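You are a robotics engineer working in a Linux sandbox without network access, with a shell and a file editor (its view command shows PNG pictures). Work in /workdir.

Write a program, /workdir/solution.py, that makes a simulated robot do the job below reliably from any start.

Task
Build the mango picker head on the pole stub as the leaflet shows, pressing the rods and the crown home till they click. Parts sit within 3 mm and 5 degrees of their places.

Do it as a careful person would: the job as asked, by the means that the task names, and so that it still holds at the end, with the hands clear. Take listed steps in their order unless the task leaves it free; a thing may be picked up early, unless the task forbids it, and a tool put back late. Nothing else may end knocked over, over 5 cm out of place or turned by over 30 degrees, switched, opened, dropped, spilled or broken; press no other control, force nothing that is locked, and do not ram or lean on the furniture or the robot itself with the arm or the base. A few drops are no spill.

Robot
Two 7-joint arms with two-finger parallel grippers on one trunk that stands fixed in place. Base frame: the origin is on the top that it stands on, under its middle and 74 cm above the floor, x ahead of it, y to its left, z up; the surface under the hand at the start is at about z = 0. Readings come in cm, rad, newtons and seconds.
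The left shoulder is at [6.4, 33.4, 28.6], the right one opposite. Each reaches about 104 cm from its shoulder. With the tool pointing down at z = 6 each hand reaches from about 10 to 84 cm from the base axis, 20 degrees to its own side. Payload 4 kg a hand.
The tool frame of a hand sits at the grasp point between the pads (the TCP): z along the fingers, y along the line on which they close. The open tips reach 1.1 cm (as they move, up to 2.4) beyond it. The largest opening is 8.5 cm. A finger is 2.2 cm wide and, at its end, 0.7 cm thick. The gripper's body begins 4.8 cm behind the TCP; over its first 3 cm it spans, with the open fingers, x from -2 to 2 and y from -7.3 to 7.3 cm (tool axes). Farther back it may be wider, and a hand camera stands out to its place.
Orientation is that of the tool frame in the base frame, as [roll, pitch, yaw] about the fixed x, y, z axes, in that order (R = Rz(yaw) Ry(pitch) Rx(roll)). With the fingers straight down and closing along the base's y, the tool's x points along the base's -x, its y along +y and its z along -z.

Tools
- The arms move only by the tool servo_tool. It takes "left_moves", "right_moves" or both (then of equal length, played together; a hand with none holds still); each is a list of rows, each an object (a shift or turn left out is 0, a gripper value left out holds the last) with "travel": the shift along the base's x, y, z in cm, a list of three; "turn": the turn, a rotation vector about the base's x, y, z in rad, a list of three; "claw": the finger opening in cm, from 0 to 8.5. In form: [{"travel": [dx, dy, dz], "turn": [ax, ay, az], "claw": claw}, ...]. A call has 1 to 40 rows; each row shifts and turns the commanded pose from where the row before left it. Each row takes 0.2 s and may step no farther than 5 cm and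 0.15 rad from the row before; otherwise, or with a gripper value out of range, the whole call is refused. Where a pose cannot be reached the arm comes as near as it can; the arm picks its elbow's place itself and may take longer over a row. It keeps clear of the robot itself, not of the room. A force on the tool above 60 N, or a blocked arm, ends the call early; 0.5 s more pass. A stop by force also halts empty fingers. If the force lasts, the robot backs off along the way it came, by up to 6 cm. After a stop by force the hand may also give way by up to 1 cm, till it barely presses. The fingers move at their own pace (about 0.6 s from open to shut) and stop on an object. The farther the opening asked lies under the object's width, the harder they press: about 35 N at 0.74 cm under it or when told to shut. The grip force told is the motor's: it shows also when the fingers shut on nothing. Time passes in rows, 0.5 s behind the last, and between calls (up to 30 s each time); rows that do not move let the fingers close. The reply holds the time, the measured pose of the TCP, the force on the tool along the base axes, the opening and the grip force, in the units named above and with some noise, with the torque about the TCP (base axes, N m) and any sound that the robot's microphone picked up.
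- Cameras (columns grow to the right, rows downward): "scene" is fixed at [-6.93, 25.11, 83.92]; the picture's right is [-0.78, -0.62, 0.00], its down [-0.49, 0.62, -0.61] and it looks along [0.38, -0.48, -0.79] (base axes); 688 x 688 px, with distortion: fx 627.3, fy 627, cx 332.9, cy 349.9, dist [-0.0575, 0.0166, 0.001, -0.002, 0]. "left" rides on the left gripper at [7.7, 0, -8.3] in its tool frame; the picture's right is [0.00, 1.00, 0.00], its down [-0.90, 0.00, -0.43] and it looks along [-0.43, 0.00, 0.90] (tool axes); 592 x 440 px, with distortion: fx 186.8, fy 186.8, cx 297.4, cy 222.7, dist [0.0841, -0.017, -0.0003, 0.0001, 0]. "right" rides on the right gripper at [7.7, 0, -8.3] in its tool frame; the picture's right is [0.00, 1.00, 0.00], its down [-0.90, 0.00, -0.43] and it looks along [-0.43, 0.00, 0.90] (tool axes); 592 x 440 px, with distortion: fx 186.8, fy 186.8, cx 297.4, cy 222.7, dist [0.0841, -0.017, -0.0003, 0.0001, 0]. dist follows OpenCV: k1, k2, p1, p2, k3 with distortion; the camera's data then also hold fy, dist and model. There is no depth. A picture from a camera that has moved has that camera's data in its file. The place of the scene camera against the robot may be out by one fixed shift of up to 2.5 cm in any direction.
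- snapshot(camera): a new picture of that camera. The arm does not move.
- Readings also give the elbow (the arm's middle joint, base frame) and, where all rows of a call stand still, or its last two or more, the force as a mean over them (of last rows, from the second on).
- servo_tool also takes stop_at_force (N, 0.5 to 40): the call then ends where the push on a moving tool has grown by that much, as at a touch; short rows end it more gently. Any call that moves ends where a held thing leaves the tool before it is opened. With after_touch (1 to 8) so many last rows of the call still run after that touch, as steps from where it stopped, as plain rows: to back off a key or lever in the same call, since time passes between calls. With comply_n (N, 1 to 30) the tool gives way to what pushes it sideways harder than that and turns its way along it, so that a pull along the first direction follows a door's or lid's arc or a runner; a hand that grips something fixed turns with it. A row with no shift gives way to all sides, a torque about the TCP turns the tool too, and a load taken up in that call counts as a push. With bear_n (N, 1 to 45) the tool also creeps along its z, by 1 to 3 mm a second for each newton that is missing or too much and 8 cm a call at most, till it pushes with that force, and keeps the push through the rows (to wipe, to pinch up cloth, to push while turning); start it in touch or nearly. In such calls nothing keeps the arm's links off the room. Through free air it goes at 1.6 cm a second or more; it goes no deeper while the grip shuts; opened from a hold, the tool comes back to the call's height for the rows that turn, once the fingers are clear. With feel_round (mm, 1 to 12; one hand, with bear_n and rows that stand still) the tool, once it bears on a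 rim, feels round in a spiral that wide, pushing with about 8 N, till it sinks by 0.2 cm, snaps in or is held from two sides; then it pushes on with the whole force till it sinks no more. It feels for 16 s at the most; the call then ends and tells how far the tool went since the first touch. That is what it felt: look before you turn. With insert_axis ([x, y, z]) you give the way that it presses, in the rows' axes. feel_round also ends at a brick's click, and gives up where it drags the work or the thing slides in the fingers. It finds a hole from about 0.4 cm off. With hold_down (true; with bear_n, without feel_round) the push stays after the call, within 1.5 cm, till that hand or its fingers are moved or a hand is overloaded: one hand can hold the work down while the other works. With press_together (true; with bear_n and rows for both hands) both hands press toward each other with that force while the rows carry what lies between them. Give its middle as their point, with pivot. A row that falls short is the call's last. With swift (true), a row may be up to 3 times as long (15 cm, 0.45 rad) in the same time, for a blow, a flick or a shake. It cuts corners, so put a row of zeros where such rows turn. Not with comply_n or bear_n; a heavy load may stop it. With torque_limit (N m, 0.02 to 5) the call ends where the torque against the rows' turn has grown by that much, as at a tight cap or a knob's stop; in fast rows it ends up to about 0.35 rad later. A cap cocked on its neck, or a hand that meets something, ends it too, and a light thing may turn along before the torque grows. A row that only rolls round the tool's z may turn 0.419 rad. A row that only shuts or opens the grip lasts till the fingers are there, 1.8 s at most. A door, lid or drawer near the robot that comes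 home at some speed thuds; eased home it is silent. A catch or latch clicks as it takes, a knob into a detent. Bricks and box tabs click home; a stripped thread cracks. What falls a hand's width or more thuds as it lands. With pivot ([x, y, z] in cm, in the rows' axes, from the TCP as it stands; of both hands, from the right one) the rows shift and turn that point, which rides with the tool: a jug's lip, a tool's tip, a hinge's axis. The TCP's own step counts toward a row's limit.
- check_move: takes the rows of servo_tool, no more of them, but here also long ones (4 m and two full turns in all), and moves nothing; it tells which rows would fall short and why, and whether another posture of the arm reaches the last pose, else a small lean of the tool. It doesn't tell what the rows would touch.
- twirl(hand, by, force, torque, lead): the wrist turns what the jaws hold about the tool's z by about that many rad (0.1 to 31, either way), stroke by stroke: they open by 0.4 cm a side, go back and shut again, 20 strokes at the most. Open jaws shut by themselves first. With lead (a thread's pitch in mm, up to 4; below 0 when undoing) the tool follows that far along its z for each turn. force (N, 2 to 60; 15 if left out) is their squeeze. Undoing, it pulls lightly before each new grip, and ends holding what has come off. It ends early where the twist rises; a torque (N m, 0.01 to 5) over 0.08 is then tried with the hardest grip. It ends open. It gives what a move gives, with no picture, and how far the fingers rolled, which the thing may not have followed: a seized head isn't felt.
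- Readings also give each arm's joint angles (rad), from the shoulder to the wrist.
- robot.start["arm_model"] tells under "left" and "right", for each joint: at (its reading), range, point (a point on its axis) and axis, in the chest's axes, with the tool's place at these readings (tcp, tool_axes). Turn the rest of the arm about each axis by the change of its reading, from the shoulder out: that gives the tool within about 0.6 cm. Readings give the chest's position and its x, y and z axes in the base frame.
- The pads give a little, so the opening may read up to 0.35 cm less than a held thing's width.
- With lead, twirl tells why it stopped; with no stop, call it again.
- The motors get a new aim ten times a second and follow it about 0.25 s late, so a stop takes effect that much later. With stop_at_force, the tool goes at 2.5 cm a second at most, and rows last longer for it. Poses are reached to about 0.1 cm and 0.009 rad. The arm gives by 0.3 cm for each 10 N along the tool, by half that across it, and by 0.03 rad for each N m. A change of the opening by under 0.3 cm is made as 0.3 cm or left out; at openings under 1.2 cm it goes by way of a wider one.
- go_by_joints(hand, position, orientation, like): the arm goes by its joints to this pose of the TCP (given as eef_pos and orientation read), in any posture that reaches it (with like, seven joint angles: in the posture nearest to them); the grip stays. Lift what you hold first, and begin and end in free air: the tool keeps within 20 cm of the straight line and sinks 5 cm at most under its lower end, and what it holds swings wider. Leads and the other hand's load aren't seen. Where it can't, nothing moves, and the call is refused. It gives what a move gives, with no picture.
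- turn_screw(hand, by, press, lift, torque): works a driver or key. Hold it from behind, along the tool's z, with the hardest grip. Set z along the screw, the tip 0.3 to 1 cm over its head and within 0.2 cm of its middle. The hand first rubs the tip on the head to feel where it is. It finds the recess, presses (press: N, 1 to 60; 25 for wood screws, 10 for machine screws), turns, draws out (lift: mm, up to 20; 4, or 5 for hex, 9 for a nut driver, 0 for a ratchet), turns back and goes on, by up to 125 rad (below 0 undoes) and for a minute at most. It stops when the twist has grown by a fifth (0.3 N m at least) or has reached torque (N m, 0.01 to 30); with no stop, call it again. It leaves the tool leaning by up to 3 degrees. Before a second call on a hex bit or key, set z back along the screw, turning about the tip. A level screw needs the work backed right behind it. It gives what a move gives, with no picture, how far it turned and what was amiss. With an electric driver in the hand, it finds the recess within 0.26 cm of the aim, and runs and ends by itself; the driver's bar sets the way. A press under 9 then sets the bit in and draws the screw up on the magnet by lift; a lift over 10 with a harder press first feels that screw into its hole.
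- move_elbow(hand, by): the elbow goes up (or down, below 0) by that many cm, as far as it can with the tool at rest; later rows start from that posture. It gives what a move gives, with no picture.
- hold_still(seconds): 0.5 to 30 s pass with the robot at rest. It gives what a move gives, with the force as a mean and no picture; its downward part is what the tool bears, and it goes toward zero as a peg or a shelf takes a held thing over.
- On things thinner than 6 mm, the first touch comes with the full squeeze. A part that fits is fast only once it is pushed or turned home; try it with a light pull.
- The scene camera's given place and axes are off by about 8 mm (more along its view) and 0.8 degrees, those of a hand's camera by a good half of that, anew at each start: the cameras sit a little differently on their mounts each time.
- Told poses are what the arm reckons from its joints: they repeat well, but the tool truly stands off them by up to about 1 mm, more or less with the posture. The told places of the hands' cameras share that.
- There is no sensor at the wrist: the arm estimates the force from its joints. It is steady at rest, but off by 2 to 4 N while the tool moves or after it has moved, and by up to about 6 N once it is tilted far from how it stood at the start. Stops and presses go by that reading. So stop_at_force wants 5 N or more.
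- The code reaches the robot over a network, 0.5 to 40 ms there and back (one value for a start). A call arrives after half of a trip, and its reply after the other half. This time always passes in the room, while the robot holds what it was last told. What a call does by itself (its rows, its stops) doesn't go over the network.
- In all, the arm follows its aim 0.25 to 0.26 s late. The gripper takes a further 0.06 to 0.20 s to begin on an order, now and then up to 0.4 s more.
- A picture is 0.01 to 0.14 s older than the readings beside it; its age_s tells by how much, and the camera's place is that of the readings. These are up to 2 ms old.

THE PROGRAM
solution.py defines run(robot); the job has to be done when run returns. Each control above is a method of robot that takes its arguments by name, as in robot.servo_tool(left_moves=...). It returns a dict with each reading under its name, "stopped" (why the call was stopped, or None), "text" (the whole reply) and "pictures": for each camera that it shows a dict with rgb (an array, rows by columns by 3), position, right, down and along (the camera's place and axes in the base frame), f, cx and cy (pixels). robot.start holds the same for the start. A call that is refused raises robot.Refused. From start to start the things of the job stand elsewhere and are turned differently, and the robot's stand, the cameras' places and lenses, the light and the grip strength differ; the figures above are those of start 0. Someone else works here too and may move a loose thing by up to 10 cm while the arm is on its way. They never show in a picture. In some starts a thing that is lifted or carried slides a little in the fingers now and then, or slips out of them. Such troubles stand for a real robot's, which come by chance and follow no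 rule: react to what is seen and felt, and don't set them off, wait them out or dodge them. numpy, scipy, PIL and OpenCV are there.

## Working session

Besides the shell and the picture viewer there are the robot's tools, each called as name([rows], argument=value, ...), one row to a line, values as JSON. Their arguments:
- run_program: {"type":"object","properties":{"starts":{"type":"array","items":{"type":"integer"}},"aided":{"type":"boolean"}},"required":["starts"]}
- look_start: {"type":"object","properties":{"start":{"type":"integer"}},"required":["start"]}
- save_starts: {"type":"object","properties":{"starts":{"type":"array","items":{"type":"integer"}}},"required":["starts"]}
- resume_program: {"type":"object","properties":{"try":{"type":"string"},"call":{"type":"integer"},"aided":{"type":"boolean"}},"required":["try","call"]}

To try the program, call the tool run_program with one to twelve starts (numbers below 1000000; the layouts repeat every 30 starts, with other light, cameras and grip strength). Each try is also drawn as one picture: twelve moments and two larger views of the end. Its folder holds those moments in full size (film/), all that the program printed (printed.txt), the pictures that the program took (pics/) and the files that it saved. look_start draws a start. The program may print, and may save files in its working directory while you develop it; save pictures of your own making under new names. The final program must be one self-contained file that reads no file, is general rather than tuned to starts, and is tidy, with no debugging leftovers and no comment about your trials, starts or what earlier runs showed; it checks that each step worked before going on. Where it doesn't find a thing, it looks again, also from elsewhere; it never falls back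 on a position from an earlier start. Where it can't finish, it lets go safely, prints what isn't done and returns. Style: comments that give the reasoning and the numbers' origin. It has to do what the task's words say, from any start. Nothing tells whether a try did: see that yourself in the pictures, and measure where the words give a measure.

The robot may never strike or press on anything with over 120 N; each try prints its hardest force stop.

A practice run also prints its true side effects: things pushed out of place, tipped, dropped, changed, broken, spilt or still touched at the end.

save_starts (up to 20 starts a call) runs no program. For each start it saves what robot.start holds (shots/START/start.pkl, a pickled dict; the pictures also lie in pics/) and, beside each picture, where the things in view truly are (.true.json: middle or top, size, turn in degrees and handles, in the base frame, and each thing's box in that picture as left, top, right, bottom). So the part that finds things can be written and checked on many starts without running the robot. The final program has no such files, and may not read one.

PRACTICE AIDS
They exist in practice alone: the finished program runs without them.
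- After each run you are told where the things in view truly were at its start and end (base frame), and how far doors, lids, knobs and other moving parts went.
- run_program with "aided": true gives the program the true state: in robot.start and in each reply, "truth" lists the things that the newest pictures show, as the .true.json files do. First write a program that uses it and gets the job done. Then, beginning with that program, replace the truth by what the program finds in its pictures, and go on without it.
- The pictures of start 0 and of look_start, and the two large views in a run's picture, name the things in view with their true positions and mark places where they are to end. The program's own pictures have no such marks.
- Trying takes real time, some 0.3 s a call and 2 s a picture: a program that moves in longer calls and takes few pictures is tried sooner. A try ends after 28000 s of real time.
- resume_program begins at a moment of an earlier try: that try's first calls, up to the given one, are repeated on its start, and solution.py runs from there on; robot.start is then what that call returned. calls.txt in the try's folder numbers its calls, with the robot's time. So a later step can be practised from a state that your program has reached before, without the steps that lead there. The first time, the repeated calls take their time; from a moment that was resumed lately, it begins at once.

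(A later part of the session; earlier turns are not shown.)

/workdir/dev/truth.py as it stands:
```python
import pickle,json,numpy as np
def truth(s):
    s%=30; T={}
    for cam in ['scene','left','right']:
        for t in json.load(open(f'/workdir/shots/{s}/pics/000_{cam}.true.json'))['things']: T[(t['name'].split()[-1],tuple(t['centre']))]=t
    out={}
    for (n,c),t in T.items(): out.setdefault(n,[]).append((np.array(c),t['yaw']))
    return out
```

```bash
cd /workdir/dev; cat p4_task.py
```

```text
# -------------------------------------------------------------------- task

class Hold:
    """How a part is taken and set in.

    spot: the point of the part, 1 cm behind the finger tips, that the pads take.
    ajar, shut: openings asked before and in the grip. depth: how far it goes in
    from the first touch. slack: spreads of its shift and turn in the fingers, in tool axes.
    """

    def __init__(self, spot, width, ajar, shut, depth, touch, push, slack):
        self.spot, self.width, self.ajar, self.shut = np.array(spot, float), width, ajar, shut
        self.depth, self.touch, self.push, self.slack = depth, touch, push, slack


CLICK_FORCE = 36  # push fits take up to 30 N, and the reading may be 4 N off
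HOLDS = {
    HUB: Hold((0, 0, 5.55), PEG_WIDTH, 3.4, 0, SPIGOT_TOP - POLE_TOP, 9, 12, (0.3, 0.15, 0.3, 0.01, 0.08, 0.05)),
    # The foam gives about 18 N for each cm that it is squeezed.
    CUSHION: Hold((0, 0, 2.3), CUSHION_WIDTH, 7.6, 4.7, PEG_TOP - DISC_TOP, 14, 16, (0.3, 0.15, 0.3, 0, 0, 0)),
    ROD: Hold((0, 0, 9.0), ROD_WIDTH, 2.4, 0, SOCKET_TOP - DISC_TOP, 9, CLICK_FORCE, (0.15, 0.15, 0.3, 0.004, 0.03, 0)),
    # The ring is wider than the jaws, so one finger is taken, with the camera over the crown's middle.
    CROWN: Hold((4.7, 0, 3.3), 0.75, 2.4, 0, CROWN_DEPTH, 9, 8, (0.3, 0.15, 0.3, 0.02, 0.08, 0.03)),
}
GIVE = 0.03  # cm that the arm gives for each N along the tool
SURE = 0.35  # share of a near thing's outline that must lie on edges
LOOKOUTS = [(36, -16, PI / 2), (36, 4, PI / 2), (36, 16, -PI / 2), (48, -12, 0), (48, 12, 0),
            (34, -30, PI), (34, 30, PI)]  # x, y and yaw of the hand, 40 cm up


def turns(part):
    """The turns of a part about its axis that leave it as it is; every 15 degrees for a round one."""
    return [upright((0, 0, 0), yaw) for yaw in np.arange(0, 2 * PI - 1e-6, part.period or PI / 12)]


def grips(part, pitch):
    """The tool's poses, in the part's frame, for taking it."""
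    hold = HOLDS[part]
    R = down(0, pitch)
    grip = Pose(hold.spot - R[:, 2] * (tip_reach(hold.width) - 1), R)
    return [turn @ grip for turn in turns(CROWN if part is CROWN else ROD)]


class Job:
    def __init__(self, robot):
        self.arms = [Arm(robot, "right"), Arm(robot, "left")]
        self.arm = None  # the arm at work; the other is parked
        self.known = {}  # the one stub, leaflet, hub, cushion, crown and block, as last seen
        self.stock = list(BLOCK_HOLES)  # the block's holes that still hold a rod
        self.head = None  # the hub on the stub, with all that has been set in
        self.held = None  # the thing in the fingers, with its pose in the tool frame
        self.stubs = {}  # the stub's pose as each arm reckons it; they differ by a mm or two

    # -- what stands where

    def stock_rods(self):
        block = self.known.get(BLOCK)
        return [Thing(ROD, block.pose @ Pose(hole)) for hole in self.stock] if block else []

    def things(self, but=None):
        things = [*self.known.values(), *self.stock_rods()] + ([self.head] if self.head else [])
        return [thing for thing in things if but is None or thing.part is not but.part
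                or norm(thing.pose.p - but.pose.p) > 2]

    def blockers(self, view, but):
        return self.things(but) + ([Thing(self.held.part, view.tool @ self.held.pose)] if self.held else [])

    def note(self, part, pose):
        """Keeps a new pose, turned as like the last as the part's symmetry allows."""
        if part in self.known:
            change = wrap(pose.yaw - self.known[part].pose.yaw)
            pose = pose @ upright((0, 0, 0), (wrap(change, part.period) if part.period else 0) - change)
        self.known[part] = Thing(part, pose)

    # -- moving

    def park_pose(self, arm):
        return Pose((55, 27 * arm.sign, 75), rot(-Y * 1.05) @ down(PI))

    def room(self, arm, tool, opening, things, held=None):
        """The least gap to the robot itself, and the gaps to the table and the things."""
        hand = placed(tool, hand_balls(opening))
        if held:
            hand = np.r_[hand, placed(tool @ held.pose, held.part.balls)]
        body = np.r_[hand, arm.links(tool)]
        other = self.arms[1 - self.arms.index(arm)]
        parked = self.park_pose(other)
        own = min(gap(hand, arm.column),
                  gap(body, np.r_[MAST, other.column, other.links(parked), placed(parked, hand_balls(8.5))]))
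        heights = [body[:, 2]] + [thing.distance(body[:, :3]) for thing in things]
        return own, (np.array(heights) - body[:, 3]).min(1)

    def effort(self, arm, tool, opening, things, rise=0.0):
        """How awkward a pose is, also when raised: 0 is easy, infinite is out of reach or too tight."""
        strain = max(arm.strain(tool), arm.strain(tool.shifted(Z * rise)))
        if strain >= 1:
            return np.inf
        own, gaps = self.room(arm, tool, opening, things)
        if own < 0 or gaps.min() < 0.1:
            return np.inf
        return 4 * strain ** 2 + 2 * np.exp(-own / 2) + 3 * np.exp(-gaps / 0.7).sum()

    def easiest(self, arm, tools, opening, things, rise=0.0):
        """The effort and the index of the easiest of the tool's poses, with a little weight on turning."""
        efforts = [self.effort(arm, tool, opening, things, rise) + 0.1 * norm(rotvec(tool.R @ arm.pose.R.T))
                   for tool in tools]
        return min(efforts), int(np.argmin(efforts))

    def use(self, arm):
        """Parks the arm at work, high up, and brings this one down over the table."""
        if arm is not self.arm:
            if self.arm:
                self.travel(self.ready_pose(self.arm))
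                self.arm.jump(self.park_pose(self.arm))
            self.arm = arm
            arm.jump(self.ready_pose(arm))

    def ready_pose(self, arm):
        return Pose((36, 16 * arm.sign, 40), down(-arm.sign * PI / 2))

    def travel(self, goal):
        """Up, over and down to the goal, 2 cm clear of everything; a load is carried no higher than that needs."""
        arm, things = self.arm, self.things()
        stations = arm.arc(goal)
        floor = min(arm.pose.p[2], goal.p[2])
        if not self.held:
            floor = max(floor, 17)  # an empty hand passes over any loose part, wherever that has been put

        def lowest(pose):
            for z in np.arange(floor, 46, 1.5):
                own, gaps = self.room(arm, pose.shifted(Z * (z - pose.p[2])), arm.opening, things, self.held)
                if own > 0 and gaps.min() > 2:
                    return z
            raise Trouble("there is no free way for the arm")

        need = np.array([arm.pose.p[2], *map(lowest, stations), goal.p[2]])
        need[1:-1] = np.maximum(need[1:-1], np.maximum(np.r_[0, need[1:-2]], np.r_[need[2:-1], 0]))
        heights = np.minimum(np.maximum.accumulate(need), np.maximum.accumulate(need[::-1])[::-1])[1:-1]
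        path = [pose.shifted(Z * (z - pose.p[2])) for pose, z in zip(stations, heights)]
        arm.follow(*path, goal, step=2.6 if self.held else 4)

    # -- finding

    def survey(self):
        """Finds everything from above, and calibrates each hand camera on the stub."""
        for arm in self.arms:
            arm.move([arm.aim.shifted(Z * max(38 - arm.pose.p[2], 0))], 1.5)
        for arm in self.arms:
            arm.jump(self.park_pose(arm))
        views = []
        for arm in self.arms:
            self.use(arm)
            views.append(arm.look())
            if not self.known:
                self.travel(Pose((36, 4, 40), down(PI / 2)))
                views.append(arm.look())
                for part in (STUB, LEAFLET):
                    self.search(part, views, required=part is STUB)
            self.calibrate(arm)
        for part in (BLOCK, HUB, CROWN, CUSHION):
            self.search(part, views)

    def search(self, part, views=(), required=True):
        """Looks for a part all over the table: in the views given, then from one lookout after another."""
        self.known.pop(part, None)
        views, lookouts = list(views), list(LOOKOUTS)
        while True:
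            pose = find(part, views, (45, 0), 50, self.things()) if views else None
            if pose:
                return self.note(part, pose)
            if not required:
                return None
            if not lookouts:
                raise Trouble(f"the {part.name} is nowhere to be seen")
            x, y, yaw = lookouts.pop(0)
            tool = Pose((x, y, 40), down(yaw))
            self.use(min(self.arms, key=lambda arm: arm.strain(tool) - 0.5 * (arm is self.arm)))
            self.travel(tool)
            views.append(self.arm.look())

    def calibrate(self, arm):
        """Views of the stub from four sides and two heights give the camera's mount to about 0.5 mm."""
        stub, matches = self.known[STUB].pose, []
        x, y, _ = stub.p - arm.shoulder
        for roll, height, pitch in ((-2.1, 25, 0), (-0.7, 16, 0.25), (0.7, 23, 0.25), (2.1, 16, 0)):
            yaws = np.arctan2(y, x) + PI - arm.sign * roll + np.array([0, -0.3, 0.3])
            tools = [Pose(stub.p + (3 + 8 * pitch) * heading(yaw) + height * Z, down(yaw, pitch)) for yaw in yaws]
            effort, best = self.easiest(arm, tools, arm.opening, self.things())
            if effort == np.inf:
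                continue
            self.travel(tools[best])
            view, others = arm.look(), self.things(self.known[STUB])
            pose, quality = fit(Thing(STUB, stub), [view], (1, 1, 0.6, 0.01, 0.01, 0.05), (11, *WIDE), others)
            if quality < 0.5:
                pose = find(STUB, [view], stub.p, 4, others, spread=(1, 1, 0.6, 0.01, 0.01, 0.2))
            if pose:
                matches.append(Match(view, Thing(STUB, pose), 1.5, others))
                stub, quality = calibrate(arm.camera, matches, stub, others)
        if len(matches) < 3 or quality < SURE:
            raise Trouble(f"the {arm.side} camera could not be calibrated on the stub")
        self.stubs[arm] = stub
        self.note(STUB, stub)

    def track(self, part, view):
        """Measures a loose part near where it was last seen; someone may have moved it by 10 cm."""
        thing = self.known[part]
        others = self.things(thing) if part is not BLOCK else [t for t in self.things(thing) if t.part is not ROD]
        pose, quality = fit(thing, [view], ON_TABLE, WIDE, self.things(thing))
        if quality < 0.5:
            pose = find(part, [view], thing.pose.p, 13, others)
        if pose is None:
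            self.search(part)
            return False
        self.note(part, pose)
        return True

    def loose(self, part, view=None):
        """The next part to be taken, measured anew if there is a view. None if that needs another look."""
        if view and not self.track(BLOCK if part is ROD else part, view):
            return None
        if part is not ROD:
            return self.known[part]
        rod = self.stock_rods()[0]
        if view:
            # The holes leave a rod room to lean by 3 degrees.
            pose, quality = fit(rod, [view], (0.05, 0.05, 0, 0.02, 0.02, 0), WIDE[2:], self.things(rod), pivot=rod.pose.p)
            rod = Thing(ROD, pose)
        return rod

    # -- taking and setting in

    def choose(self, thing, seat):
        """The arm and the grip with which both ends of the move are easiest."""
        part, hold, options = thing.part, HOLDS[thing.part], []
        around = self.things(thing)
        for pitch in (0, -0.2, 0.2, -0.35, 0.35):  # a lean of the hand reaches farther out or farther in
            for arm in self.arms:
                choices = grips(part, pitch)
                effort, best = self.easiest(arm, [thing.pose @ grip for grip in choices], hold.ajar, around, 7)
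                if effort < np.inf:
                    ends = [seat @ turn @ choices[best] for turn in turns(part)]
                    effort += self.easiest(arm, ends, hold.width + 1, around, hold.depth + 2)[0]
                    options.append((effort + 5 * abs(pitch) + (arm is not self.arm), arm, choices[best]))
            if options and min(option[0] for option in options) < 4:
                break
        effort, arm, grip = min(options, key=lambda option: option[0], default=(np.inf, None, None))
        if effort == np.inf:
            raise Trouble(f"the {part.name} cannot be reached")
        return arm, grip

    def take(self, part, seat):
        """Picks the part up once two looks in a row have shown it at the same place."""
        hold, planned, last = HOLDS[part], None, None
        thing = self.loose(part)
        over = Z * (part.height - hold.spot[2] + 3.5)  # the tips 2.5 cm above its top
        for _ in range(10):
            if planned is None or norm(thing.pose.p - planned) > 1.5:
                arm, grip = self.choose(thing, seat)
                planned, last = thing.pose.p, None
                self.use(arm)
                arm.claw(hold.ajar)
                self.travel((upright(thing.pose.p, thing.pose.yaw) @ grip).shifted(over))
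            thing = self.loose(part, arm.look())
            if thing is None:
                thing, planned = self.loose(part), None
                continue
            spot = thing.pose(grip.p)
            if last is not None and norm(spot - last) < 0.2:
                break
            last = spot
            if norm(thing.pose.p - planned) <= 1.5:
                arm.follow(Pose(spot + over, rot(Z * thing.pose.yaw) @ grip.R))
        else:
            raise Trouble(f"the {part.name} does not keep still")
        tool = Pose(spot, rot(Z * thing.pose.yaw) @ grip.R)
        arm.follow(tool.shifted(over))
        if arm.lower(over[2], force=8, step=0.3):
            raise Trouble(f"the fingers met something on the way down to the {part.name}")
        arm.claw(hold.shut)
        if not hold.width - 0.45 - 0.6 * (part is CUSHION) < arm.opening < hold.width + 0.3:
            raise Trouble(f"the fingers did not close on the {part.name}")
        if part is CUSHION:
            thing.pose = upright(thing.pose.p, arm.yaw)
        self.held = Thing(part, arm.pose.inv() @ thing.pose)
        if part is ROD:
            self.stock.pop(0)
        else:
            del self.known[part]
        arm.rise(4.5 if part is ROD else 2)

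    def measure_held(self, view):
        part, hold = self.held.part, HOLDS[self.held.part]
        thing = Thing(make_cushion(self.arm.opening) if part is CUSHION else part, view.tool @ self.held.pose)
        pose, quality = fit(thing, [view], hold.slack, WIDE, axes=view.tool.R, pivot=view.tool(Z))
        if quality < SURE:
            raise Trouble(f"the {part.name} is not in the fingers as it was taken")
        self.held.pose = view.tool.inv() @ pose

    def measure_head(self, view, others):
        """The head in this arm's own reckoning; the hex leaves it 3 degrees of play either way."""
        self.head.pose = upright(self.stubs[self.arm].p + POLE_TOP * Z, self.head.pose.yaw)
        pose, quality = fit(self.head, [view], (0.15, 0.15, 0.1, 0.004, 0.004, 0.04), WIDE[2:], others)
        if quality < SURE:
            raise Trouble("the hub is not where it was put")
        self.head.pose = pose

    def seat(self, place):
        """The pose where a part is to end; place is its foot on the hub, or on the stub for the hub itself."""
        return (self.head.pose if self.head else self.stubs[self.arm]) @ Pose(place)

    def short(self, place):
        """How far the held part still stands above its seat."""
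        return (self.arm.pose @ self.held.pose).p[2] - self.seat(place).p[2]

    def set_in(self, place):
        """Brings the held part over its place, lines it up by eye and lowers it in."""
        arm, part = self.arm, self.held.part
        hold = HOLDS[part]

        def tool(turn, above):
            return (self.seat(place) @ turn @ self.held.pose.inv()).shifted(Z * above)

        effort, best = self.easiest(arm, [tool(turn, 0) for turn in turns(part)], hold.width + 1, self.things(),
                                    hold.depth + 2)
        if effort == np.inf:
            raise Trouble(f"the {part.name}'s place cannot be reached")
        turn = turns(part)[best]
        self.travel(tool(turn, hold.depth + 1.8))
        for _ in range(4):
            view = arm.look()
            self.measure_held(view)
            if self.head:
                self.measure_head(view, [*self.things(self.head), Thing(part, view.tool @ self.held.pose)])
            miss = tool(turn, 0)
            lined_up = norm((miss.p - arm.pose.p)[:2]) < 0.35 and norm(rotvec(miss.R @ arm.pose.R.T)) < 0.04
            arm.follow(tool(turn, hold.depth + (0.5 if lined_up else 1.4)))
            if lined_up:
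                break
        if arm.lower(hold.depth + 0.3, hold.touch, step=0.1) and self.short(place) > hold.depth - 0.5:
            arm.play([{"travel": [0, 0, 0]}], bear_n=hold.touch + 3, feel_round=3, insert_axis=[0, 0, -1])
        if self.short(place) > hold.depth - 0.5:
            raise Trouble(f"the {part.name} does not go into its place")

    def press(self, way, force):
        """Pushes down by up to way cm and force N, no farther than to a click, and eases off. True if it clicked."""
        arm = self.arm
        clicks, bottom = arm.clicks, arm.pose.p[2] - way
        for _ in range(int((way + GIVE * force) / 0.2) + 3):
            if arm.clicks > clicks or arm.force[2] > force - 3 or arm.pose.p[2] < bottom:
                break
            arm.move([arm.aim.shifted(-0.2 * Z)], 0.1)
        arm.move([Pose(np.r_[arm.aim.p[:2], arm.pose.p[2]], arm.aim.R)], 0.5)
        return arm.clicks > clicks

    def let_go(self):
        """Opens the fingers and lifts them clear of the part."""
        part, self.held = self.held.part, None
        self.arm.claw(HOLDS[part].width + 1.2)
        self.arm.rise(part.height - HOLDS[part].spot[2] + 3.5)

    def check_seat(self, part, place):
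        """Looks whether the part sits at its place, and returns how far it stands above it."""
        view = self.arm.look()
        if self.head:
            self.measure_head(view, [*self.things(self.head), Thing(part, self.seat(place))])
        seat = self.seat(place)
        pose, quality = fit(Thing(part, seat), [view], (0.1, 0.1, 0.3, 0.02, 0.02, 0.03), WIDE[2:], self.things(),
                            pivot=seat.p)
        print("  seat", np.round(pose.p - seat.p, 2), np.round(np.degrees(pose.lean), 1), round(quality, 2))
        if quality < SURE or norm((pose.p - seat.p)[:2]) > 0.3 or pose.lean > 0.08:
            raise Trouble(f"the {part.name} does not sit at its place")
        return pose.p[2] - seat.p[2]

    def fit_part(self, part, place):
        self.take(part, self.seat(place))
        self.set_in(place)
        clicked = self.press(max(self.short(place), 0) + 0.5, HOLDS[part].push)
        if part is CROWN:
            self.centre_head()
        self.let_go()
        high = self.check_seat(part, place)
        if part is CROWN and not clicked:
            clicked = self.press_crown(place)
        if part is ROD and not clicked or part is CUSHION and high > 0.25:
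            clicked = self.press_top(part, place)
        if part is HUB:
            self.head = Thing(make_hub(), self.seat(place))
        else:
            self.head.part.add(part, place)
        if part in (ROD, CROWN) and not clicked:
            print(part.name, "did not click")

    def centre_head(self):
        """Turns the head, by the crown, to the middle of the play that the hex leaves it."""
        stub = self.stubs[self.arm]
        turn = Z * wrap(stub.yaw - self.head.pose.yaw, SIXTH)
        self.arm.move([self.arm.aim.turned(turn, stub.p)], 0.1, stop_at_force=8)
        self.head.pose = self.head.pose.turned(turn, stub.p)

    def press_top(self, part, place):
        arm = self.arm
        arm.claw(0)
        self.travel(Pose(self.seat(place)(Z * (part.height + tip_reach(0) + 0.8)), down(arm.yaw)))
        clicked = self.press(1.2, HOLDS[part].push)
        arm.rise(2)
        return clicked

    def press_crown(self, place):
        """The open finger tips, 8.5 cm apart, bear on the ring on both sides, between the crown's fingers."""
        arm, crown = self.arm, Thing(CROWN, self.seat(place))
        arm.claw(8.5)
        tools = [crown.pose @ turn @ Pose(Z * (1.8 + tip_reach(8.5) + 6), down(0)) for turn in turns(CROWN)]
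        arm.follow(tools[self.easiest(arm, tools, 8.5, self.things())[1]])
        if arm.lower(5.4, force=8, step=0.3):
            raise Trouble("the fingers met something on the way down to the crown's ring")
        clicked = self.press(1.2, CLICK_FORCE)
        arm.rise(7)
        return clicked

    def build(self):
        self.survey()
        self.fit_part(HUB, Z * POLE_TOP)
        self.fit_part(CUSHION, Z * DISC_TOP)
        for socket in ring(PITCH_RADIUS, 6, DISC_TOP):
            self.fit_part(ROD, socket)
        self.fit_part(CROWN, Z * (DISC_TOP + ROD_LENGTH - CROWN_DEPTH))
        self.travel(self.ready_pose(self.arm))


def run(robot):
    job = Job(robot)
    try:
        job.build()
    except Trouble as trouble:
        print("Not done:", trouble)
        job.arm.look()
```

```bash
cd /workdir/dev; cat p9_log.py; cat lib.py; cat t_fall.py; cat t_plan.py; cat x_drop.py
```

```text
# ---- development logging only
import functools, sys, time
_S = {"truth": None, "t": 0, "n": 0, "pic": 0}
def _f(a, n=2): return np.round(np.asarray(a, float), n).tolist()
def _pose(p): return f"{_f(p.p)} yaw {np.degrees(p.yaw):.1f} lean {np.degrees(p.lean):.1f}" if p is not None else "None"
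_NAMES = {"hub": "picker hub", "cushion": "fruit cushion", "crown": "finger crown", "rod": "basket rod", "rod block": "rod block", "leaflet": "leaflet"}
def _true(part, pose):
    c = pose(Z * part.height / 2)
    ts = [t for t in _S["truth"] or [] if t["name"] == _NAMES.get(part.name)]
    if not ts: return ""
    t = min(ts, key=lambda t: norm(np.array(t["centre"]) - c))
    return f" | err {_f(c - t['centre'])} dyaw {wrap(np.degrees(pose.yaw) - t['yaw'], np.degrees(part.period) or 1e-9):.1f} tilt {t['tilt']} z {t['foot_top_z']}"
_DROP = {}   # part name -> (chance, most)
_S.update(job=None, held=None, left=None, drops={})
def _inject(k):
    job = _S["job"]
    if not job or not job.held: _S["held"] = None; return False
    if job.held is not _S["held"]:
        _S["held"] = job.held; name = job.held.part.name
        chance, most, rows = _DROP.get(name, (0, 0, 2))
        _S["left"] = int(_S["rng"].integers(2, rows)) if _S["rng"].random() < chance and _S["drops"].get(name, 0) < most else None
    key = job.arm.side + "_moves"; rows = k[key]
    if _S["left"] is None or "claw" in rows[0]: return False
    if len(k) > 1: _S["left"] = 0
    if _S["left"] >= len(rows): _S["left"] -= len(rows); return False
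    n = min(_S["left"], 28); _S["left"] = None; name = job.held.part.name; _S["drops"][name] = _S["drops"].get(name, 0) + 1
    hold = HOLDS[job.held.part]; wide = max(job.arm.opening, hold.width) + 0.7
    k.pop("stop_at_force", None)
    k[key] = rows[:n] + [dict(r, claw=wide) for r in (rows + [{}] * 3)[n:n + 3]] + [{}] * 3 + [{"claw": hold.shut}]
    print(f"!! INJECT drop of {name} at row {n}/{len(rows)} #{_S['n']}")
    return True
_init = Job.__init__
def _new_init(self, robot):
    _init(self, robot); _S["job"] = self
    _S["rng"] = np.random.default_rng(int(robot.start["pictures"]["scene"]["rgb"].sum()))
Job.__init__ = _new_init
def _tell(name):
    for t in _S["truth"] or []:
        if t["name"] == _NAMES.get(name) and (name != "rod" or abs(t["centre"][2] - 6.3) > 0.15): print("  TRUTH", name, t["centre"], "yaw", t["yaw"], "tilt", t["tilt"], t["foot_top_z"])
class _Spy:
    def __init__(s, robot): s.r = robot; s.start = robot.start; s.Refused = robot.Refused
    def __getattr__(s, name):
        def call(**k):
            dropped = name == "servo_tool" and _inject(k)
            r = getattr(s.r, name)(**k); _S["n"] += 1
            if dropped: r["stopped"] = "INJECTED: the held thing left the tool"
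            if "truth" in r: _S["truth"] = r["truth"]
            if name == "snapshot":
                _S["pic"] += 1; return r
            side = k.get("hand") or ("left" if "left_moves" in k else "right")
            if f"{side}_eef_pos" in r:
                rows = k.get(f"{side}_moves", [])
                opts = {a: b for a, b in k.items() if a in ("stop_at_force", "bear_n", "feel_round")}
                if rows and "claw" in rows[-1]: opts["claw"] = rows[-1]["claw"]
                ex = {a: b for a, b in r.items() if not a.startswith(("left_", "right_", "chest", "stopped in", "left j", "right j")) and a not in ("text", "pictures", "truth", "t", "stopped")}
                q = r[f"{side}_joint angles"]
                print(f"   #{_S['n']} t{r['t']:.0f} {side[0]} {name[:5]} {len(rows)} {opts or ''} p{r[side + '_eef_pos']} F{r[side + '_contact_force']} w{r[side + '_grip_width']}/{r[side + '_finger_force']} el{r[side + '_elbow']} q3 {q[2]:.2f} q7 {q[6]:.2f} {ex or ''} {('STOP ' + r['stopped'][:110]) if r['stopped'] else ''}")
            return r
        return call
_fit, _find, _look, _cal = fit, find, Arm.look, calibrate
_depth = [0]
def fit(thing, views, *a, **k):
    pose, q = _fit(thing, views, *a, **k)
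    if not _depth[0]: print(f"  fit {thing.part.name} q{q:.2f} {_pose(pose)} moved {_f(pose.p - thing.pose.p)}{_true(thing.part, pose)}")
    return pose, q
def find(part, views, *a, **k):
    _depth[0] += 1
    try: pose = _find(part, views, *a, **k)
    finally: _depth[0] -= 1
    print(f"  find {part.name} in {len(views)}: {_pose(pose)}{_true(part, pose) if pose else ''}")
    return pose
def calibrate(camera, *a):
    pose, q = _cal(camera, *a); print(f"  cal q{q:.2f} {_pose(pose)} mount {_f(camera.mount[:3])} {_f(camera.mount[3:] * 1000, 1)}"); return pose, q
def _logged_look(self):
    v = _look(self); print(f"  PIC {_S['pic']} #{_S['n']} {self.side} w {self.opening} mount {_f(self.camera.mount, 4)} tool {_f(self.pose.p)} {_f(rotvec(self.pose.R), 4)}"); return v
Arm.look = _logged_look
def _wrap(name):
    f = getattr(Job, name)
    @functools.wraps(f)
    def g(self, *a, **k):
        print(f"> {name} {' '.join(getattr(x, 'name', None) or getattr(getattr(x, 'part', None), 'name', '') for x in a)} #{_S['n']}")
        try: r = f(self, *a, **k)
        except Trouble as e:
            if not getattr(e, "told", 0): print(f"!! TROUBLE in {name}: {e}"); e.told = 1
            raise
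        if name == "choose": print("  chose", r[0].side, "pitch", round(float(np.arccos(min(1, -r[1].R[2, 2]))), 2))
        elif r is not None and not isinstance(r, Thing): print(f"< {name} {r}")
        return r
    setattr(Job, name, g)
for _n in vars(Job).copy():
    if _n in ("survey", "search", "calibrate", "choose", "take", "set_in", "press", "let_go") or _n.startswith(("press_", "check", "recover", "fit_")): _wrap(_n)
_run = run
def run(robot):
    import io, contextlib, traceback
    buf = io.StringIO(); t0 = time.process_time()
    with contextlib.redirect_stdout(buf):
        try: _run(_Spy(robot))
        except BaseException: print("!! CRASH", traceback.format_exc())
    open("log.txt", "w").write(buf.getvalue())
    for line in buf.getvalue().splitlines():
        if line.startswith("!!") or not line.startswith((" ", ">", "<")): print(line[:140])
    print(f"calls {_S['n']} pics {_S['pic']} cpu {time.process_time() - t0:.0f}")
import sys,pickle,json,glob,time; sys.path.insert(0,'/workdir/dev')
import os
for _n in ('p1_shapes','p2_vision','p3_motion','p4_task'):
    if os.path.exists(f'/workdir/dev/{_n}.py'): exec(compile(open(f'/workdir/dev/{_n}.py').read(),_n,'exec'))
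from truth import truth
from mo import mo,pk
from PIL import Image
np.set_printoptions(precision=3,suppress=True,linewidth=160)
def tool_of(pic):
    R=Rotation.from_matrix(np.c_[pic['right'],pic['down'],pic['along']]).as_matrix()
    C=np.c_[[0,1,0],unit(np.array([-.9023,0,-.4311])),unit(np.array([-.4311,0,.9023]))]
    Rt=R@C.T; return Pose(np.array(pic['position'])-Rt@[7.68,0,-8.37],Rt)
def view_of(pic,cam,w=8.5):
    v=View(pic,cam,tool_of(pic),w); v.rgb=pic['rgb']; return v
def load(png,cam,w=8.5):
    pic=json.load(open(png[:-4]+'.json')); pic['rgb']=np.array(Image.open(png).convert('RGB')); return view_of(pic,cam,w)
def draw(v,things,k=3,margin=15,others=(),full=False):
    uv=[];wt=[]
    for t in things:
        m=Match(v,t,1.5,others); uv.append(v.project(t.pose(m.local))); wt.append(m.weights)
    uv=np.vstack(uv); wt=np.concatenate(wt)
    if len(uv)==0 or full: lo,hi=np.array([0,0]),v.size
    else: lo=np.maximum(uv.min(0)-margin,0).astype(int); hi=(uv.max(0)+margin).astype(int)
    im=cv2.resize(v.rgb[lo[1]:hi[1],lo[0]:hi[0]],None,fx=k,fy=k,interpolation=cv2.INTER_CUBIC)
    for a,w in zip(uv,wt): cv2.circle(im,tuple(np.round(((a-lo+.5)*k-.5)).astype(int).tolist()),1,(0,255,0) if w>.2 else (0,120,255),-1)
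    return im
import re
def replay(run):
    """views of a logged run, by picture number"""
    out={}; files=sorted(glob.glob(f'/workdir/runs/{run}/pics/*.png')); files=[f for f in files if not os.path.basename(f).startswith('000_')]
    logs=[l for l in open(f'/workdir/runs/{run}/log.txt') if l.startswith('  PIC')]
    woods={}
    def get(n):
        l=logs[n-1]; m=re.match(r'  PIC (\d+) #\d+ (\w+) w ([\d.-]+) mount (\[.*?\]) tool (\[.*?\]) (\[.*?\])',l)
        cam=Camera(); cam.mount=np.array(eval(m[4])); f=files[n-1]; assert m[2] in f,(f,l)
        if m[2] not in woods:
            c0=Camera(); load([x for x in files if m[2] in x][0],c0).colours; woods[m[2]]=c0.wood
        cam.wood=woods[m[2]]
        pic=json.load(open(f[:-4]+'.json')); pic['rgb']=np.array(Image.open(f).convert('RGB'))
        v=View(pic,cam,Pose(eval(m[5]),rot(eval(m[6]))),float(m[3])); v.rgb=pic['rgb']; v.file=f
        return v
    return get
exec(open('dev/lib.py').read())
VERBOSE=len(sys.argv)>1
for run in ('015_start18','015_start4','015_start7'):
    L=open(f'runs/{run}/log.txt').read().splitlines(); g=replay(run); known={}; 
    P={'hub':HUB,'cushion':CUSHION,'crown':CROWN,'rod block':BLOCK,'leaflet':LEAFLET,'pole stub':STUB}
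    part=None; strays=[]; nrod=0
    for i,l in enumerate(L):
        m=re.match(r'  (?:find|fit) ([a-z ]+?) (?:in \d+:|q[\d.]+) (\[.*?\]) yaw ([-\d.]+)',l)
        if m and m[1] in P and not (m[1]==part and part!='hub'): known[m[1]]=Thing(P[m[1]],upright(eval(m[2]),np.radians(float(m[3]))))
        if l.startswith('> take'): part=l.split()[2]; nrod+=part=='rod'
        if 'DROPPED' in l:
            spot=np.array(eval(l.split('at ')[1])); pics=[]; j=i+1
            while 'TRUTH' not in L[j] and not L[j].startswith('>'):
                if L[j].startswith('  PIC'): pics.append(int(L[j].split()[1]))
                j+=1
            f=g(pics[-1]).file; T=[t for p in pics for t in json.load(open(g(p).file[:-4]+'.true.json'))] if os.path.exists(f[:-4]+'.true.json') else []
            tr=[x.split('TRUTH')[1][:45] for x in L[j:j+7] if 'TRUTH' in x]
            pt={'rod':ROD,**P}[part]
            others=[t for n,t in known.items() if n!=part]+strays+[Thing(ROD,known['rod block'].pose@Pose(h)) for h in BLOCK_HOLES[nrod:]]
            t=time.time(); pose=find_fallen(pt,[g(p) for p in pics],spot,25,others)
            print(run,part,pics,pose and (pose(Z*pt.height/2).round(2),round(np.degrees(pose.lean))),f'{time.time()-t:.1f}s',[x for x in tr if pose is None or norm(np.array(eval(re.search(r'\[.*?\]',x)[0]))-pose(Z*pt.height/2))<2])
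            if pose and pt is ROD: strays.append(Thing(ROD,pose))
            if pose and pt is CUSHION: known['cushion']=Thing(CUSHION,pose)
exec(open('/workdir/dev/lib.py').read())
class Fake:
    pass
STUBS={}
for s in range(30):
    rb=Fake(); rb.start=pickle.load(open(f'shots/{s}/start.pkl','rb')); job=Job(rb); T=truth(s)
    for n,part in (('hub',HUB),('cushion',CUSHION),('crown',CROWN),('block',BLOCK),('leaflet',LEAFLET)):
        if n in T: job.known[part]=Thing(part,upright(T[n][0][0]*(1,1,0),np.radians(T[n][0][1])))
    stub=upright((55,0,0),0) if s==24 else upright((31,-5,0),PI/2)
    job.arm=job.arms[1]; out=[]; t=time.time()
    for part,z in ((HUB,5),(CUSHION,9),(ROD,9),(CROWN,18.8)):
        for th in (job.stock_rods() if part is ROD else [job.known[part]]):
            try:
                arm,g=job.choose(th,stub.shifted(Z*z)); job.arm=arm
                out.append(f"{part.name[:2]}:{arm.side[0]}{np.arccos(-g.R[2,2]):.1f}/{job.effort(arm,th.pose@g,HOLDS[part].ajar,job.things(th),7):.1f}")
            except Trouble as e: out.append(f'{part.name}:XXX')
        job.known.pop(part,None)
    print(s,' '.join(out),round(time.time()-t,1))

def _drop(self, part, place):
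    _DROP.clear(); _DROP[part.name] = (1, 99, 26)
    try:
        self.take(part, self.seat(place)); self.set_in(place)
    except Trouble as e:
        pass
    _DROP.clear()
    arm = self.arm; spot = (arm.pose @ self.held.pose).p * (1, 1, 0) if self.held else arm.pose.p * (1, 1, 0); self.held = None
    print("  DROPPED at", _f(arm.pose.p))
    arm.claw(8.5); arm.rise(max(27 - arm.pose.p[2], 3))
    x, y, _ = spot - arm.shoulder
    for roll in (-1.8, 0, 1.8):
        yaw = np.arctan2(y, x) + PI + roll
        tool = Pose(spot + 3 * heading(yaw) + 27 * Z, down(yaw))
        if self.effort(arm, tool, 8.5, self.things()) < np.inf:
            self.travel(tool); arm.look()
    _tell(part.name)
def _build(self):
    self.survey()
    self.fit_part(HUB, Z * POLE_TOP)
    _drop(self, CUSHION, Z * DISC_TOP)
    for socket in ring(PITCH_RADIUS, 6, DISC_TOP):
        _drop(self, ROD, socket)
    _drop(self, CROWN, Z * (DISC_TOP + ROD_LENGTH - CROWN_DEPTH))
Job.build = _build
```

```bash
cd /workdir; cat dev/slides.py; python3 dev/slides.py 'runs/01[1234]_*' | cut -c1-220 | head -50; echo; grep -h "find" runs/01[1234]_*/log.txt | grep "in 1:" | cut -c1-120 | head -30
```

```text
import re,sys,glob
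for r in sorted(glob.glob(sys.argv[1]),key=lambda s:int(s.split('start')[1])):
    out=[];on=False
    L=open(r+'/log.txt').read().splitlines()
    g=max([float(m) for m in re.findall(r' w0\.[78]\d*/([\d.]+)',' '.join(L))] or [0])
    for l in L:
        if l.startswith('> set_in'): on=True
        elif on and l.startswith('  fit'):
            m=re.search(r'fit (\w+) q([\d.]+).*lean ([\d.]+) moved (\[.*?\])',l); mv=eval(m[4])
            out.append(f"{m[1][:2]} {max(abs(mv[0]),abs(mv[1])):.1f},{mv[2]:+.1f},{float(m[3]):.0f}"); on=False
    print(r[5:],f'g{g:.0f}',' | '.join(out))
011_start0 g36 hu 0.1,+0.1,0 | cu 0.1,-0.1,3 | ro 0.0,+0.0,0 | ro 0.2,+0.1,0 | ro 0.1,+0.1,0 | ro 0.1,+0.1,1 | ro 0.2,+0.1,1 | ro 0.1,+0.0,1 | cr 0.0,+0.1,0
012_start1 g41 hu 0.1,+0.2,1 | cu 0.1,+0.1,0 | ro 0.1,-0.0,0 | ro 0.1,+0.2,0 | ro 0.1,-0.0,0 | ro 0.2,+0.1,0 | ro 0.2,+0.2,1 | ro 0.1,-0.1,0 | cr 0.1,+0.2,0
012_start2 g0 
013_start2 g32 hu 0.1,+0.1,1 | cu 0.1,+0.1,0 | ro 0.1,+0.0,0 | ro 0.1,+0.2,0 | ro 0.0,+0.2,0 | ro 0.0,+0.1,0 | ro 0.1,+0.2,1 | ro 0.1,-0.1,0 | cr 0.1,+0.1,0
013_start3 g40 hu 0.1,+0.1,1 | cu 0.1,+0.0,0 | ro 0.2,+0.0,1 | ro 0.1,+0.1,0 | ro 0.0,+0.0,0 | ro 0.1,+0.1,0 | ro 0.0,+0.1,0 | ro 0.1,-0.0,0 | cr 0.0,+0.2,1
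012_start3 g0 
012_start4 g45 hu 0.1,-0.4,1 | cu 0.1,+0.0,0 | ro 0.1,-0.0,0 | ro 0.1,+0.1,0 | ro 0.2,-0.0,0 | ro 0.1,+0.1,0 | ro 0.1,+0.0,0 | ro 0.1,-0.1,0 | cr 0.0,+0.1,0
012_start5 g36 hu 0.1,+0.1,1 | cu 0.1,+0.1,0 | ro 0.0,+0.1,0 | ro 0.0,+0.2,0 | ro 0.1,+0.1,1 | ro 0.0,+0.1,0 | ro 0.0,+0.3,1 | ro 0.1,+0.0,0 | cr 0.0,+0.2,0
013_start6 g33 hu 0.1,+0.2,1 | cu 0.2,+0.7,0 | ro 0.1,+0.0,1 | ro 0.1,+0.2,0 | ro 0.1,+0.0,0 | ro 0.0,+0.1,0 | ro 0.1,+0.0,0 | ro 0.1,-0.2,1 | cr 0.1,+0.1,0
013_start7 g24 hu 0.1,+0.0,1 | cu 0.1,+0.1,0 | ro 0.1,-0.0,0 | ro 0.1,+0.1,0 | ro 0.0,+0.1,1 | ro 0.2,+0.2,1 | ro 0.0,+0.3,1 | ro 0.2,-0.1,0 | cr 0.0,+0.2,0
013_start8 g24 hu 0.0,+0.2,0 | cu 0.0,+0.2,0 | ro 0.1,+0.1,0 | ro 0.1,+0.2,1 | ro 0.0,+0.3,0 | ro 0.1,+0.1,0 | ro 0.1,+0.3,0 | ro 0.1,+0.1,1 | cr 0.0,+0.2,0
012_start8 g0 
013_start9 g29 hu 0.1,-0.0,1 | cu 0.1,-0.1,0 | ro 0.1,+0.1,0 | ro 0.1,+0.1,1 | ro 0.1,+0.1,1 | ro 0.1,-0.1,0 | ro 0.1,+0.1,1 | ro 0.1,+0.1,1 | cr 0.0,-0.0,0
013_start10 g26 hu 0.0,+0.1,0 | cu 0.1,+0.1,0 | ro 0.2,-0.1,1 | ro 0.1,+0.1,0 | ro 0.1,+0.1,0 | ro 0.1,-0.0,0 | ro 0.1,-0.1,0 | ro 0.2,+0.1,0 | cr 0.1,+0.2,0
012_start11 g0 
013_start11 g24 hu 0.1,+0.1,1 | cu 0.1,-0.1,0 | ro 0.0,+0.3,0 | ro 0.1,-0.1,1 | ro 0.0,+0.0,0 | ro 0.1,-0.0,0 | ro 0.2,+0.1,0 | ro 0.1,-0.0,0 | cr 0.2,-0.4,2
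013_start12 g22 hu 0.1,+0.1,0 | cu 0.1,+0.1,0 | ro 0.1,+0.0,0 | ro 0.1,+0.0,0 | ro 0.1,+0.1,0 | ro 0.1,+0.1,0 | ro 0.0,+0.3,1 | ro 0.1,-0.1,0 | cr 0.0,+0.1,1
013_start13 g41 hu 0.1,+0.2,1 | cu 0.1,+0.1,0 | ro 0.2,-0.0,0 | ro 0.1,-0.1,1 | ro 0.1,-0.1,0 | ro 0.1,+0.0,0 | ro 0.1,+0.2,1 | ro 0.2,-0.1,0 | cr 0.1,+0.2,1
013_start14 g40 hu 0.1,+0.1,1 | cu 0.1,+0.0,0 | ro 0.1,+0.0,0 | ro 0.0,-0.1,0 | ro 0.0,+0.0,0 | ro 0.0,+0.1,0 | ro 0.1,+0.0,0 | ro 0.2,+0.1,1 | cr 0.2,-0.3,4
013_start15 g36 hu 0.0,+0.1,1 | cu 0.0,+0.1,0 | ro 0.0,-0.0,0 | ro 0.1,+0.2,0 | ro 0.1,-0.1,0 | ro 0.1,+0.1,1 | ro 0.1,-0.1,1 | ro 0.1,-0.1,1 | cr 0.1,+0.1,1
014_start16 g26 hu 0.1,+0.1,1 | cu 0.1,+0.0,0 | ro 0.0,+0.1,0 | ro 0.0,+0.3,0 | ro 0.0,+0.3,0 | ro 0.1,+0.1,1 | ro 0.1,+0.3,1 | ro 0.1,+0.0,1 | cr 0.0,+0.2,0
014_start17 g0 
014_start18 g0 
014_start19 g30 hu 0.1,+0.1,0 | cu 0.1,+0.1,0 | ro 0.1,-0.0,0 | ro 0.1,+0.1,0 | ro 0.1,+0.1,0 | ro 0.3,+0.3,1 | ro 0.1,+0.1,1 | ro 0.1,-0.1,0 | cr 0.1,+0.1,0
014_start20 g25 hu 0.1,+0.2,1 | cu 0.1,+0.1,0 | ro 0.1,+0.0,1 | ro 0.0,+0.3,1 | ro 0.1,+0.2,1 | ro 0.1,+0.0,0 | ro 0.1,+0.0,0 | ro 0.1,-0.0,0 | cr 0.0,+0.2,0
014_start21 g44 hu 0.1,+0.1,0 | cu 0.1,+0.1,0 | ro 0.2,+0.1,0 | ro 0.1,+0.3,1 | ro 0.1,+0.1,0 | ro 0.1,+0.1,0 | ro 0.1,+0.3,1 | ro 0.1,-0.0,0 | cr 0.1,+0.2,1
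014_start22 g37 hu 0.1,+0.0,0 | cu 0.1,-0.0,0 | ro 0.1,+0.0,0 | ro 0.1,+0.3,0 | ro 0.1,+0.3,1 | ro 0.1,-0.0,0 | ro 0.1,+0.2,1 | ro 0.1,+0.0,0 | cr 0.0,+0.1,0
014_start23 g31 hu 0.1,+0.2,1 | cu 0.2,+0.2,0 | ro 0.1,+0.1,0 | ro 0.1,+0.1,0 | ro 0.0,+0.1,0 | ro 0.1,-0.0,0 | ro 0.1,+0.1,1 | ro 0.2,+0.2,1 | cr 0.0,+0.1,0
012_start24 g24 hu 0.1,+0.1,0 | cu 0.1,-0.0,1 | ro 0.1,-0.0,0 | ro 0.2,-0.0,1 | ro 0.1,-0.0,0 | ro 0.1,+0.1,0 | ro 0.1,+0.0,0 | ro 0.1,-0.0,1 | cr 0.1,+0.1,1
014_start25 g22 hu 0.1,+0.2,1 | cu 0.1,+0.2,0 | ro 0.1,+0.1,0 | ro 0.2,+0.1,1 | ro 0.1,+0.3,0 | ro 0.1,+0.1,0 | ro 0.1,+0.1,0 | ro 0.1,+0.1,0 | cr 0.1,-0.0,3
014_start26 g42 hu 0.1,+0.1,1 | cu 0.1,+0.1,0 | ro 0.1,-0.0,0 | ro 0.1,+0.2,1 | ro 0.1,+0.2,1 | ro 0.1,+0.1,0 | ro 0.1,+0.2,0 | ro 0.1,+0.1,1 | cr 0.0,+0.2,1
014_start27 g36 hu 0.0,+0.2,0 | cu 0.0,+0.2,0 | ro 0.1,+0.1,0 | ro 0.1,+0.1,0 | ro 0.1,+0.0,0 | ro 0.1,+0.1,0 | ro 0.1,+0.3,1 | ro 0.2,+0.0,0 | cr 0.1,+0.0,1
014_start28 g30 hu 0.1,+0.2,1 | cu 0.1,+0.1,0 | ro 0.1,+0.1,0 | ro 0.1,+0.0,0 | ro 0.1,+0.3,0 | ro 0.1,-0.0,0 | ro 0.1,+0.2,1 | ro 0.0,+0.0,0 | cr 0.1,+0.2,0

  find hub in 1: [16.12, -1.49, -0.0] yaw 83.4 lean 0.0
  find crown in 1: [40.25, 25.99, 0.0] yaw -5.0 lean 0.0
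```

```bash
cd /workdir; grep -n -A14 "> take crown" runs/01[123]_start11/log.txt | cut -c1-230 | tail -8; grep -A22 "> set_in" runs/01[123]_start11/log.txt | tail -12 | cut -c1-260; grep -B6 "left the tool" runs/014_start17/log.txt | cut -c1-260
```

```text
runs/013_start11/log.txt-413-   #231 t382 l servo 1  p[35.96, 19.11, 11.87] F[-0.6, 1.2, -0.5] w2.41/0.0 el[26.09, 39.1, 65.09] q3 -0.94 q7 0.61  
runs/013_start11/log.txt-414-  PIC 45 #232 left w 2.41 mount [-0.1225, 0.1395, -1.352, -0.0038, -0.0021, 0.0074] tool [35.96, 19.11, 11.87] [2.0876, -2.3431, 0.0059]
runs/013_start11/log.txt-415-  fit crown q0.57 [35.4, 14.39, 0.0] yaw 23.3 lean 0.0 moved [-0.05, -0.02, 0.0] | err [0.0, 0.09, -0.05] dyaw 0.3 tilt 0 z [0.0, 6.9]
runs/013_start11/log.txt-416-   #233 t383 l servo 1  p[35.96, 19.1, 11.87] F[-0.6, 1.3, -0.6] w2.41/0.0 el[26.09, 39.1, 65.09] q3 -0.94 q7 0.61  
runs/013_start11/log.txt-417-   #234 t388 l servo 24 {'stop_at_force': 8} p[35.9, 19.12, 4.6] F[1.1, 1.2, -0.9] w2.41/0.1 el[31.5, 35.79, 62.0] q3 -0.70 q7 0.41  
runs/013_start11/log.txt-418-   #235 t389 l servo 1 {'claw': 0.0} p[35.97, 19.05, 4.59] F[0.4, 0.0, -0.6] w0.81/22.5 el[31.51, 35.71, 61.89] q3 -0.70 q7 0.41  
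runs/013_start11/log.txt-419-   #236 t390 l servo 2  p[35.92, 19.09, 6.54] F[-0.6, -1.2, -0.9] w0.81/22.9 el[30.1, 36.8, 62.9] q3 -0.77 q7 0.47  
runs/013_start11/log.txt-420-> set_in  #236
runs/013_start11/log.txt-   #226 t376 l servo 4  p[38.01, -12.43, 24.86] F[-0.1, 1.3, -1.8] w1.99/0.1 el[28.8, 17.48, 60.41] q3 -0.69 q7 -0.23  
runs/013_start11/log.txt-> check_seat rod  #226
runs/013_start11/log.txt-  PIC 43 #227 left w 1.99 mount [-0.1225, 0.1395, -1.352, -0.0038, -0.0021, 0.0074] tool [38.01, -12.43, 24.86] [2.7338, -1.54, 0.0056]
runs/013_start11/log.txt-  fit hub q0.67 [33.9, -14.93, 5.09] yaw 90.4 lean 0.1 moved [-0.06, -0.0, 0.09] | err [-0.1, 0.07, 0.09] dyaw 0.4 tilt 0 z [5.0, 11.0]
--
runs/013_start11/log.txt:> set_in  #236
runs/013_start11/log.txt-   #237 t396 l servo 25  p[33.86, -10.24, 26.43] F[1.3, -0.6, -0.5] w0.76/22.3 el[28.21, 20.68, 62.21] q3 -0.86 q7 0.19  
runs/013_start11/log.txt-  PIC 46 #238 left w 0.76 mount [-0.1225, 0.1395, -1.352, -0.0038, -0.0021, 0.0074] tool [33.86, -10.24, 26.43] [2.2277, -2.2016, 0.0116]
runs/013_start11/log.txt-  fit crown q0.11 [33.83, -14.77, 21.49] yaw 30.3 lean 1.6 moved [-0.05, 0.2, -0.38] | err [-0.58, -6.16, 4.54] dyaw -9.7 tilt 56 z [13.1, 27.7]
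runs/013_start11/log.txt-!! TROUBLE in set_in: the crown is not in the fingers as it was taken
runs/013_start11/log.txt-Not done: the crown is not in the fingers as it was taken
runs/013_start11/log.txt-  PIC 47 #239 left w 0.76 mount [-0.1225, 0.1395, -1.352, -0.0038, -0.0021, 0.0074] tool [33.86, -10.24, 26.43] [2.2277, -2.2016, 0.0116]
  fit hub q0.66 [26.31, 12.69, 0.0] yaw 44.0 lean 0.0 moved [-0.02, -0.01, 0.0]
   #34 t82 l servo 1  p[26.3, 12.68, 10.88] F[-0.8, -0.6, -0.7] w3.43/0.1 el[29.41, 35.4, 63.51] q3 -1.17 q7 0.95  
   #35 t86 l servo 14 {'stop_at_force': 8} p[26.24, 12.73, 6.97] F[-0.7, -1.4, 0.2] w3.43/0.0 el[31.7, 32.4, 61.89] q3 -1.02 q7 0.81  
   #36 t86 l servo 1 {'claw': 0.0} p[26.24, 12.72, 6.98] F[-0.7, -1.3, 0.6] w1.76/27.0 el[31.7, 32.4, 61.89] q3 -1.02 q7 0.81  
   #37 t87 l servo 2  p[26.29, 12.71, 9.07] F[-0.7, -0.2, -0.3] w1.56/2.0 el[30.3, 34.01, 62.9] q3 -1.10 q7 0.89  
> set_in  #37
   #38 t88 l servo 11  p[26.22, 12.68, 9.49] F[-1.0, 0.2, -0.4] w0.0/19.3 el[30.0, 34.29, 63.11] q3 -1.11 q7 0.91  STOP stopped in row 1 (left hand): the held thing left the tool; the commanded pose is now the measured one
!! TROUBLE in set_in: stopped in row 1 (left hand): the held thing left the tool; the commanded pose is now the measured one
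Not done: stopped in row 1 (left hand): the held thing left the tool; the commanded pose is now the measured one
```

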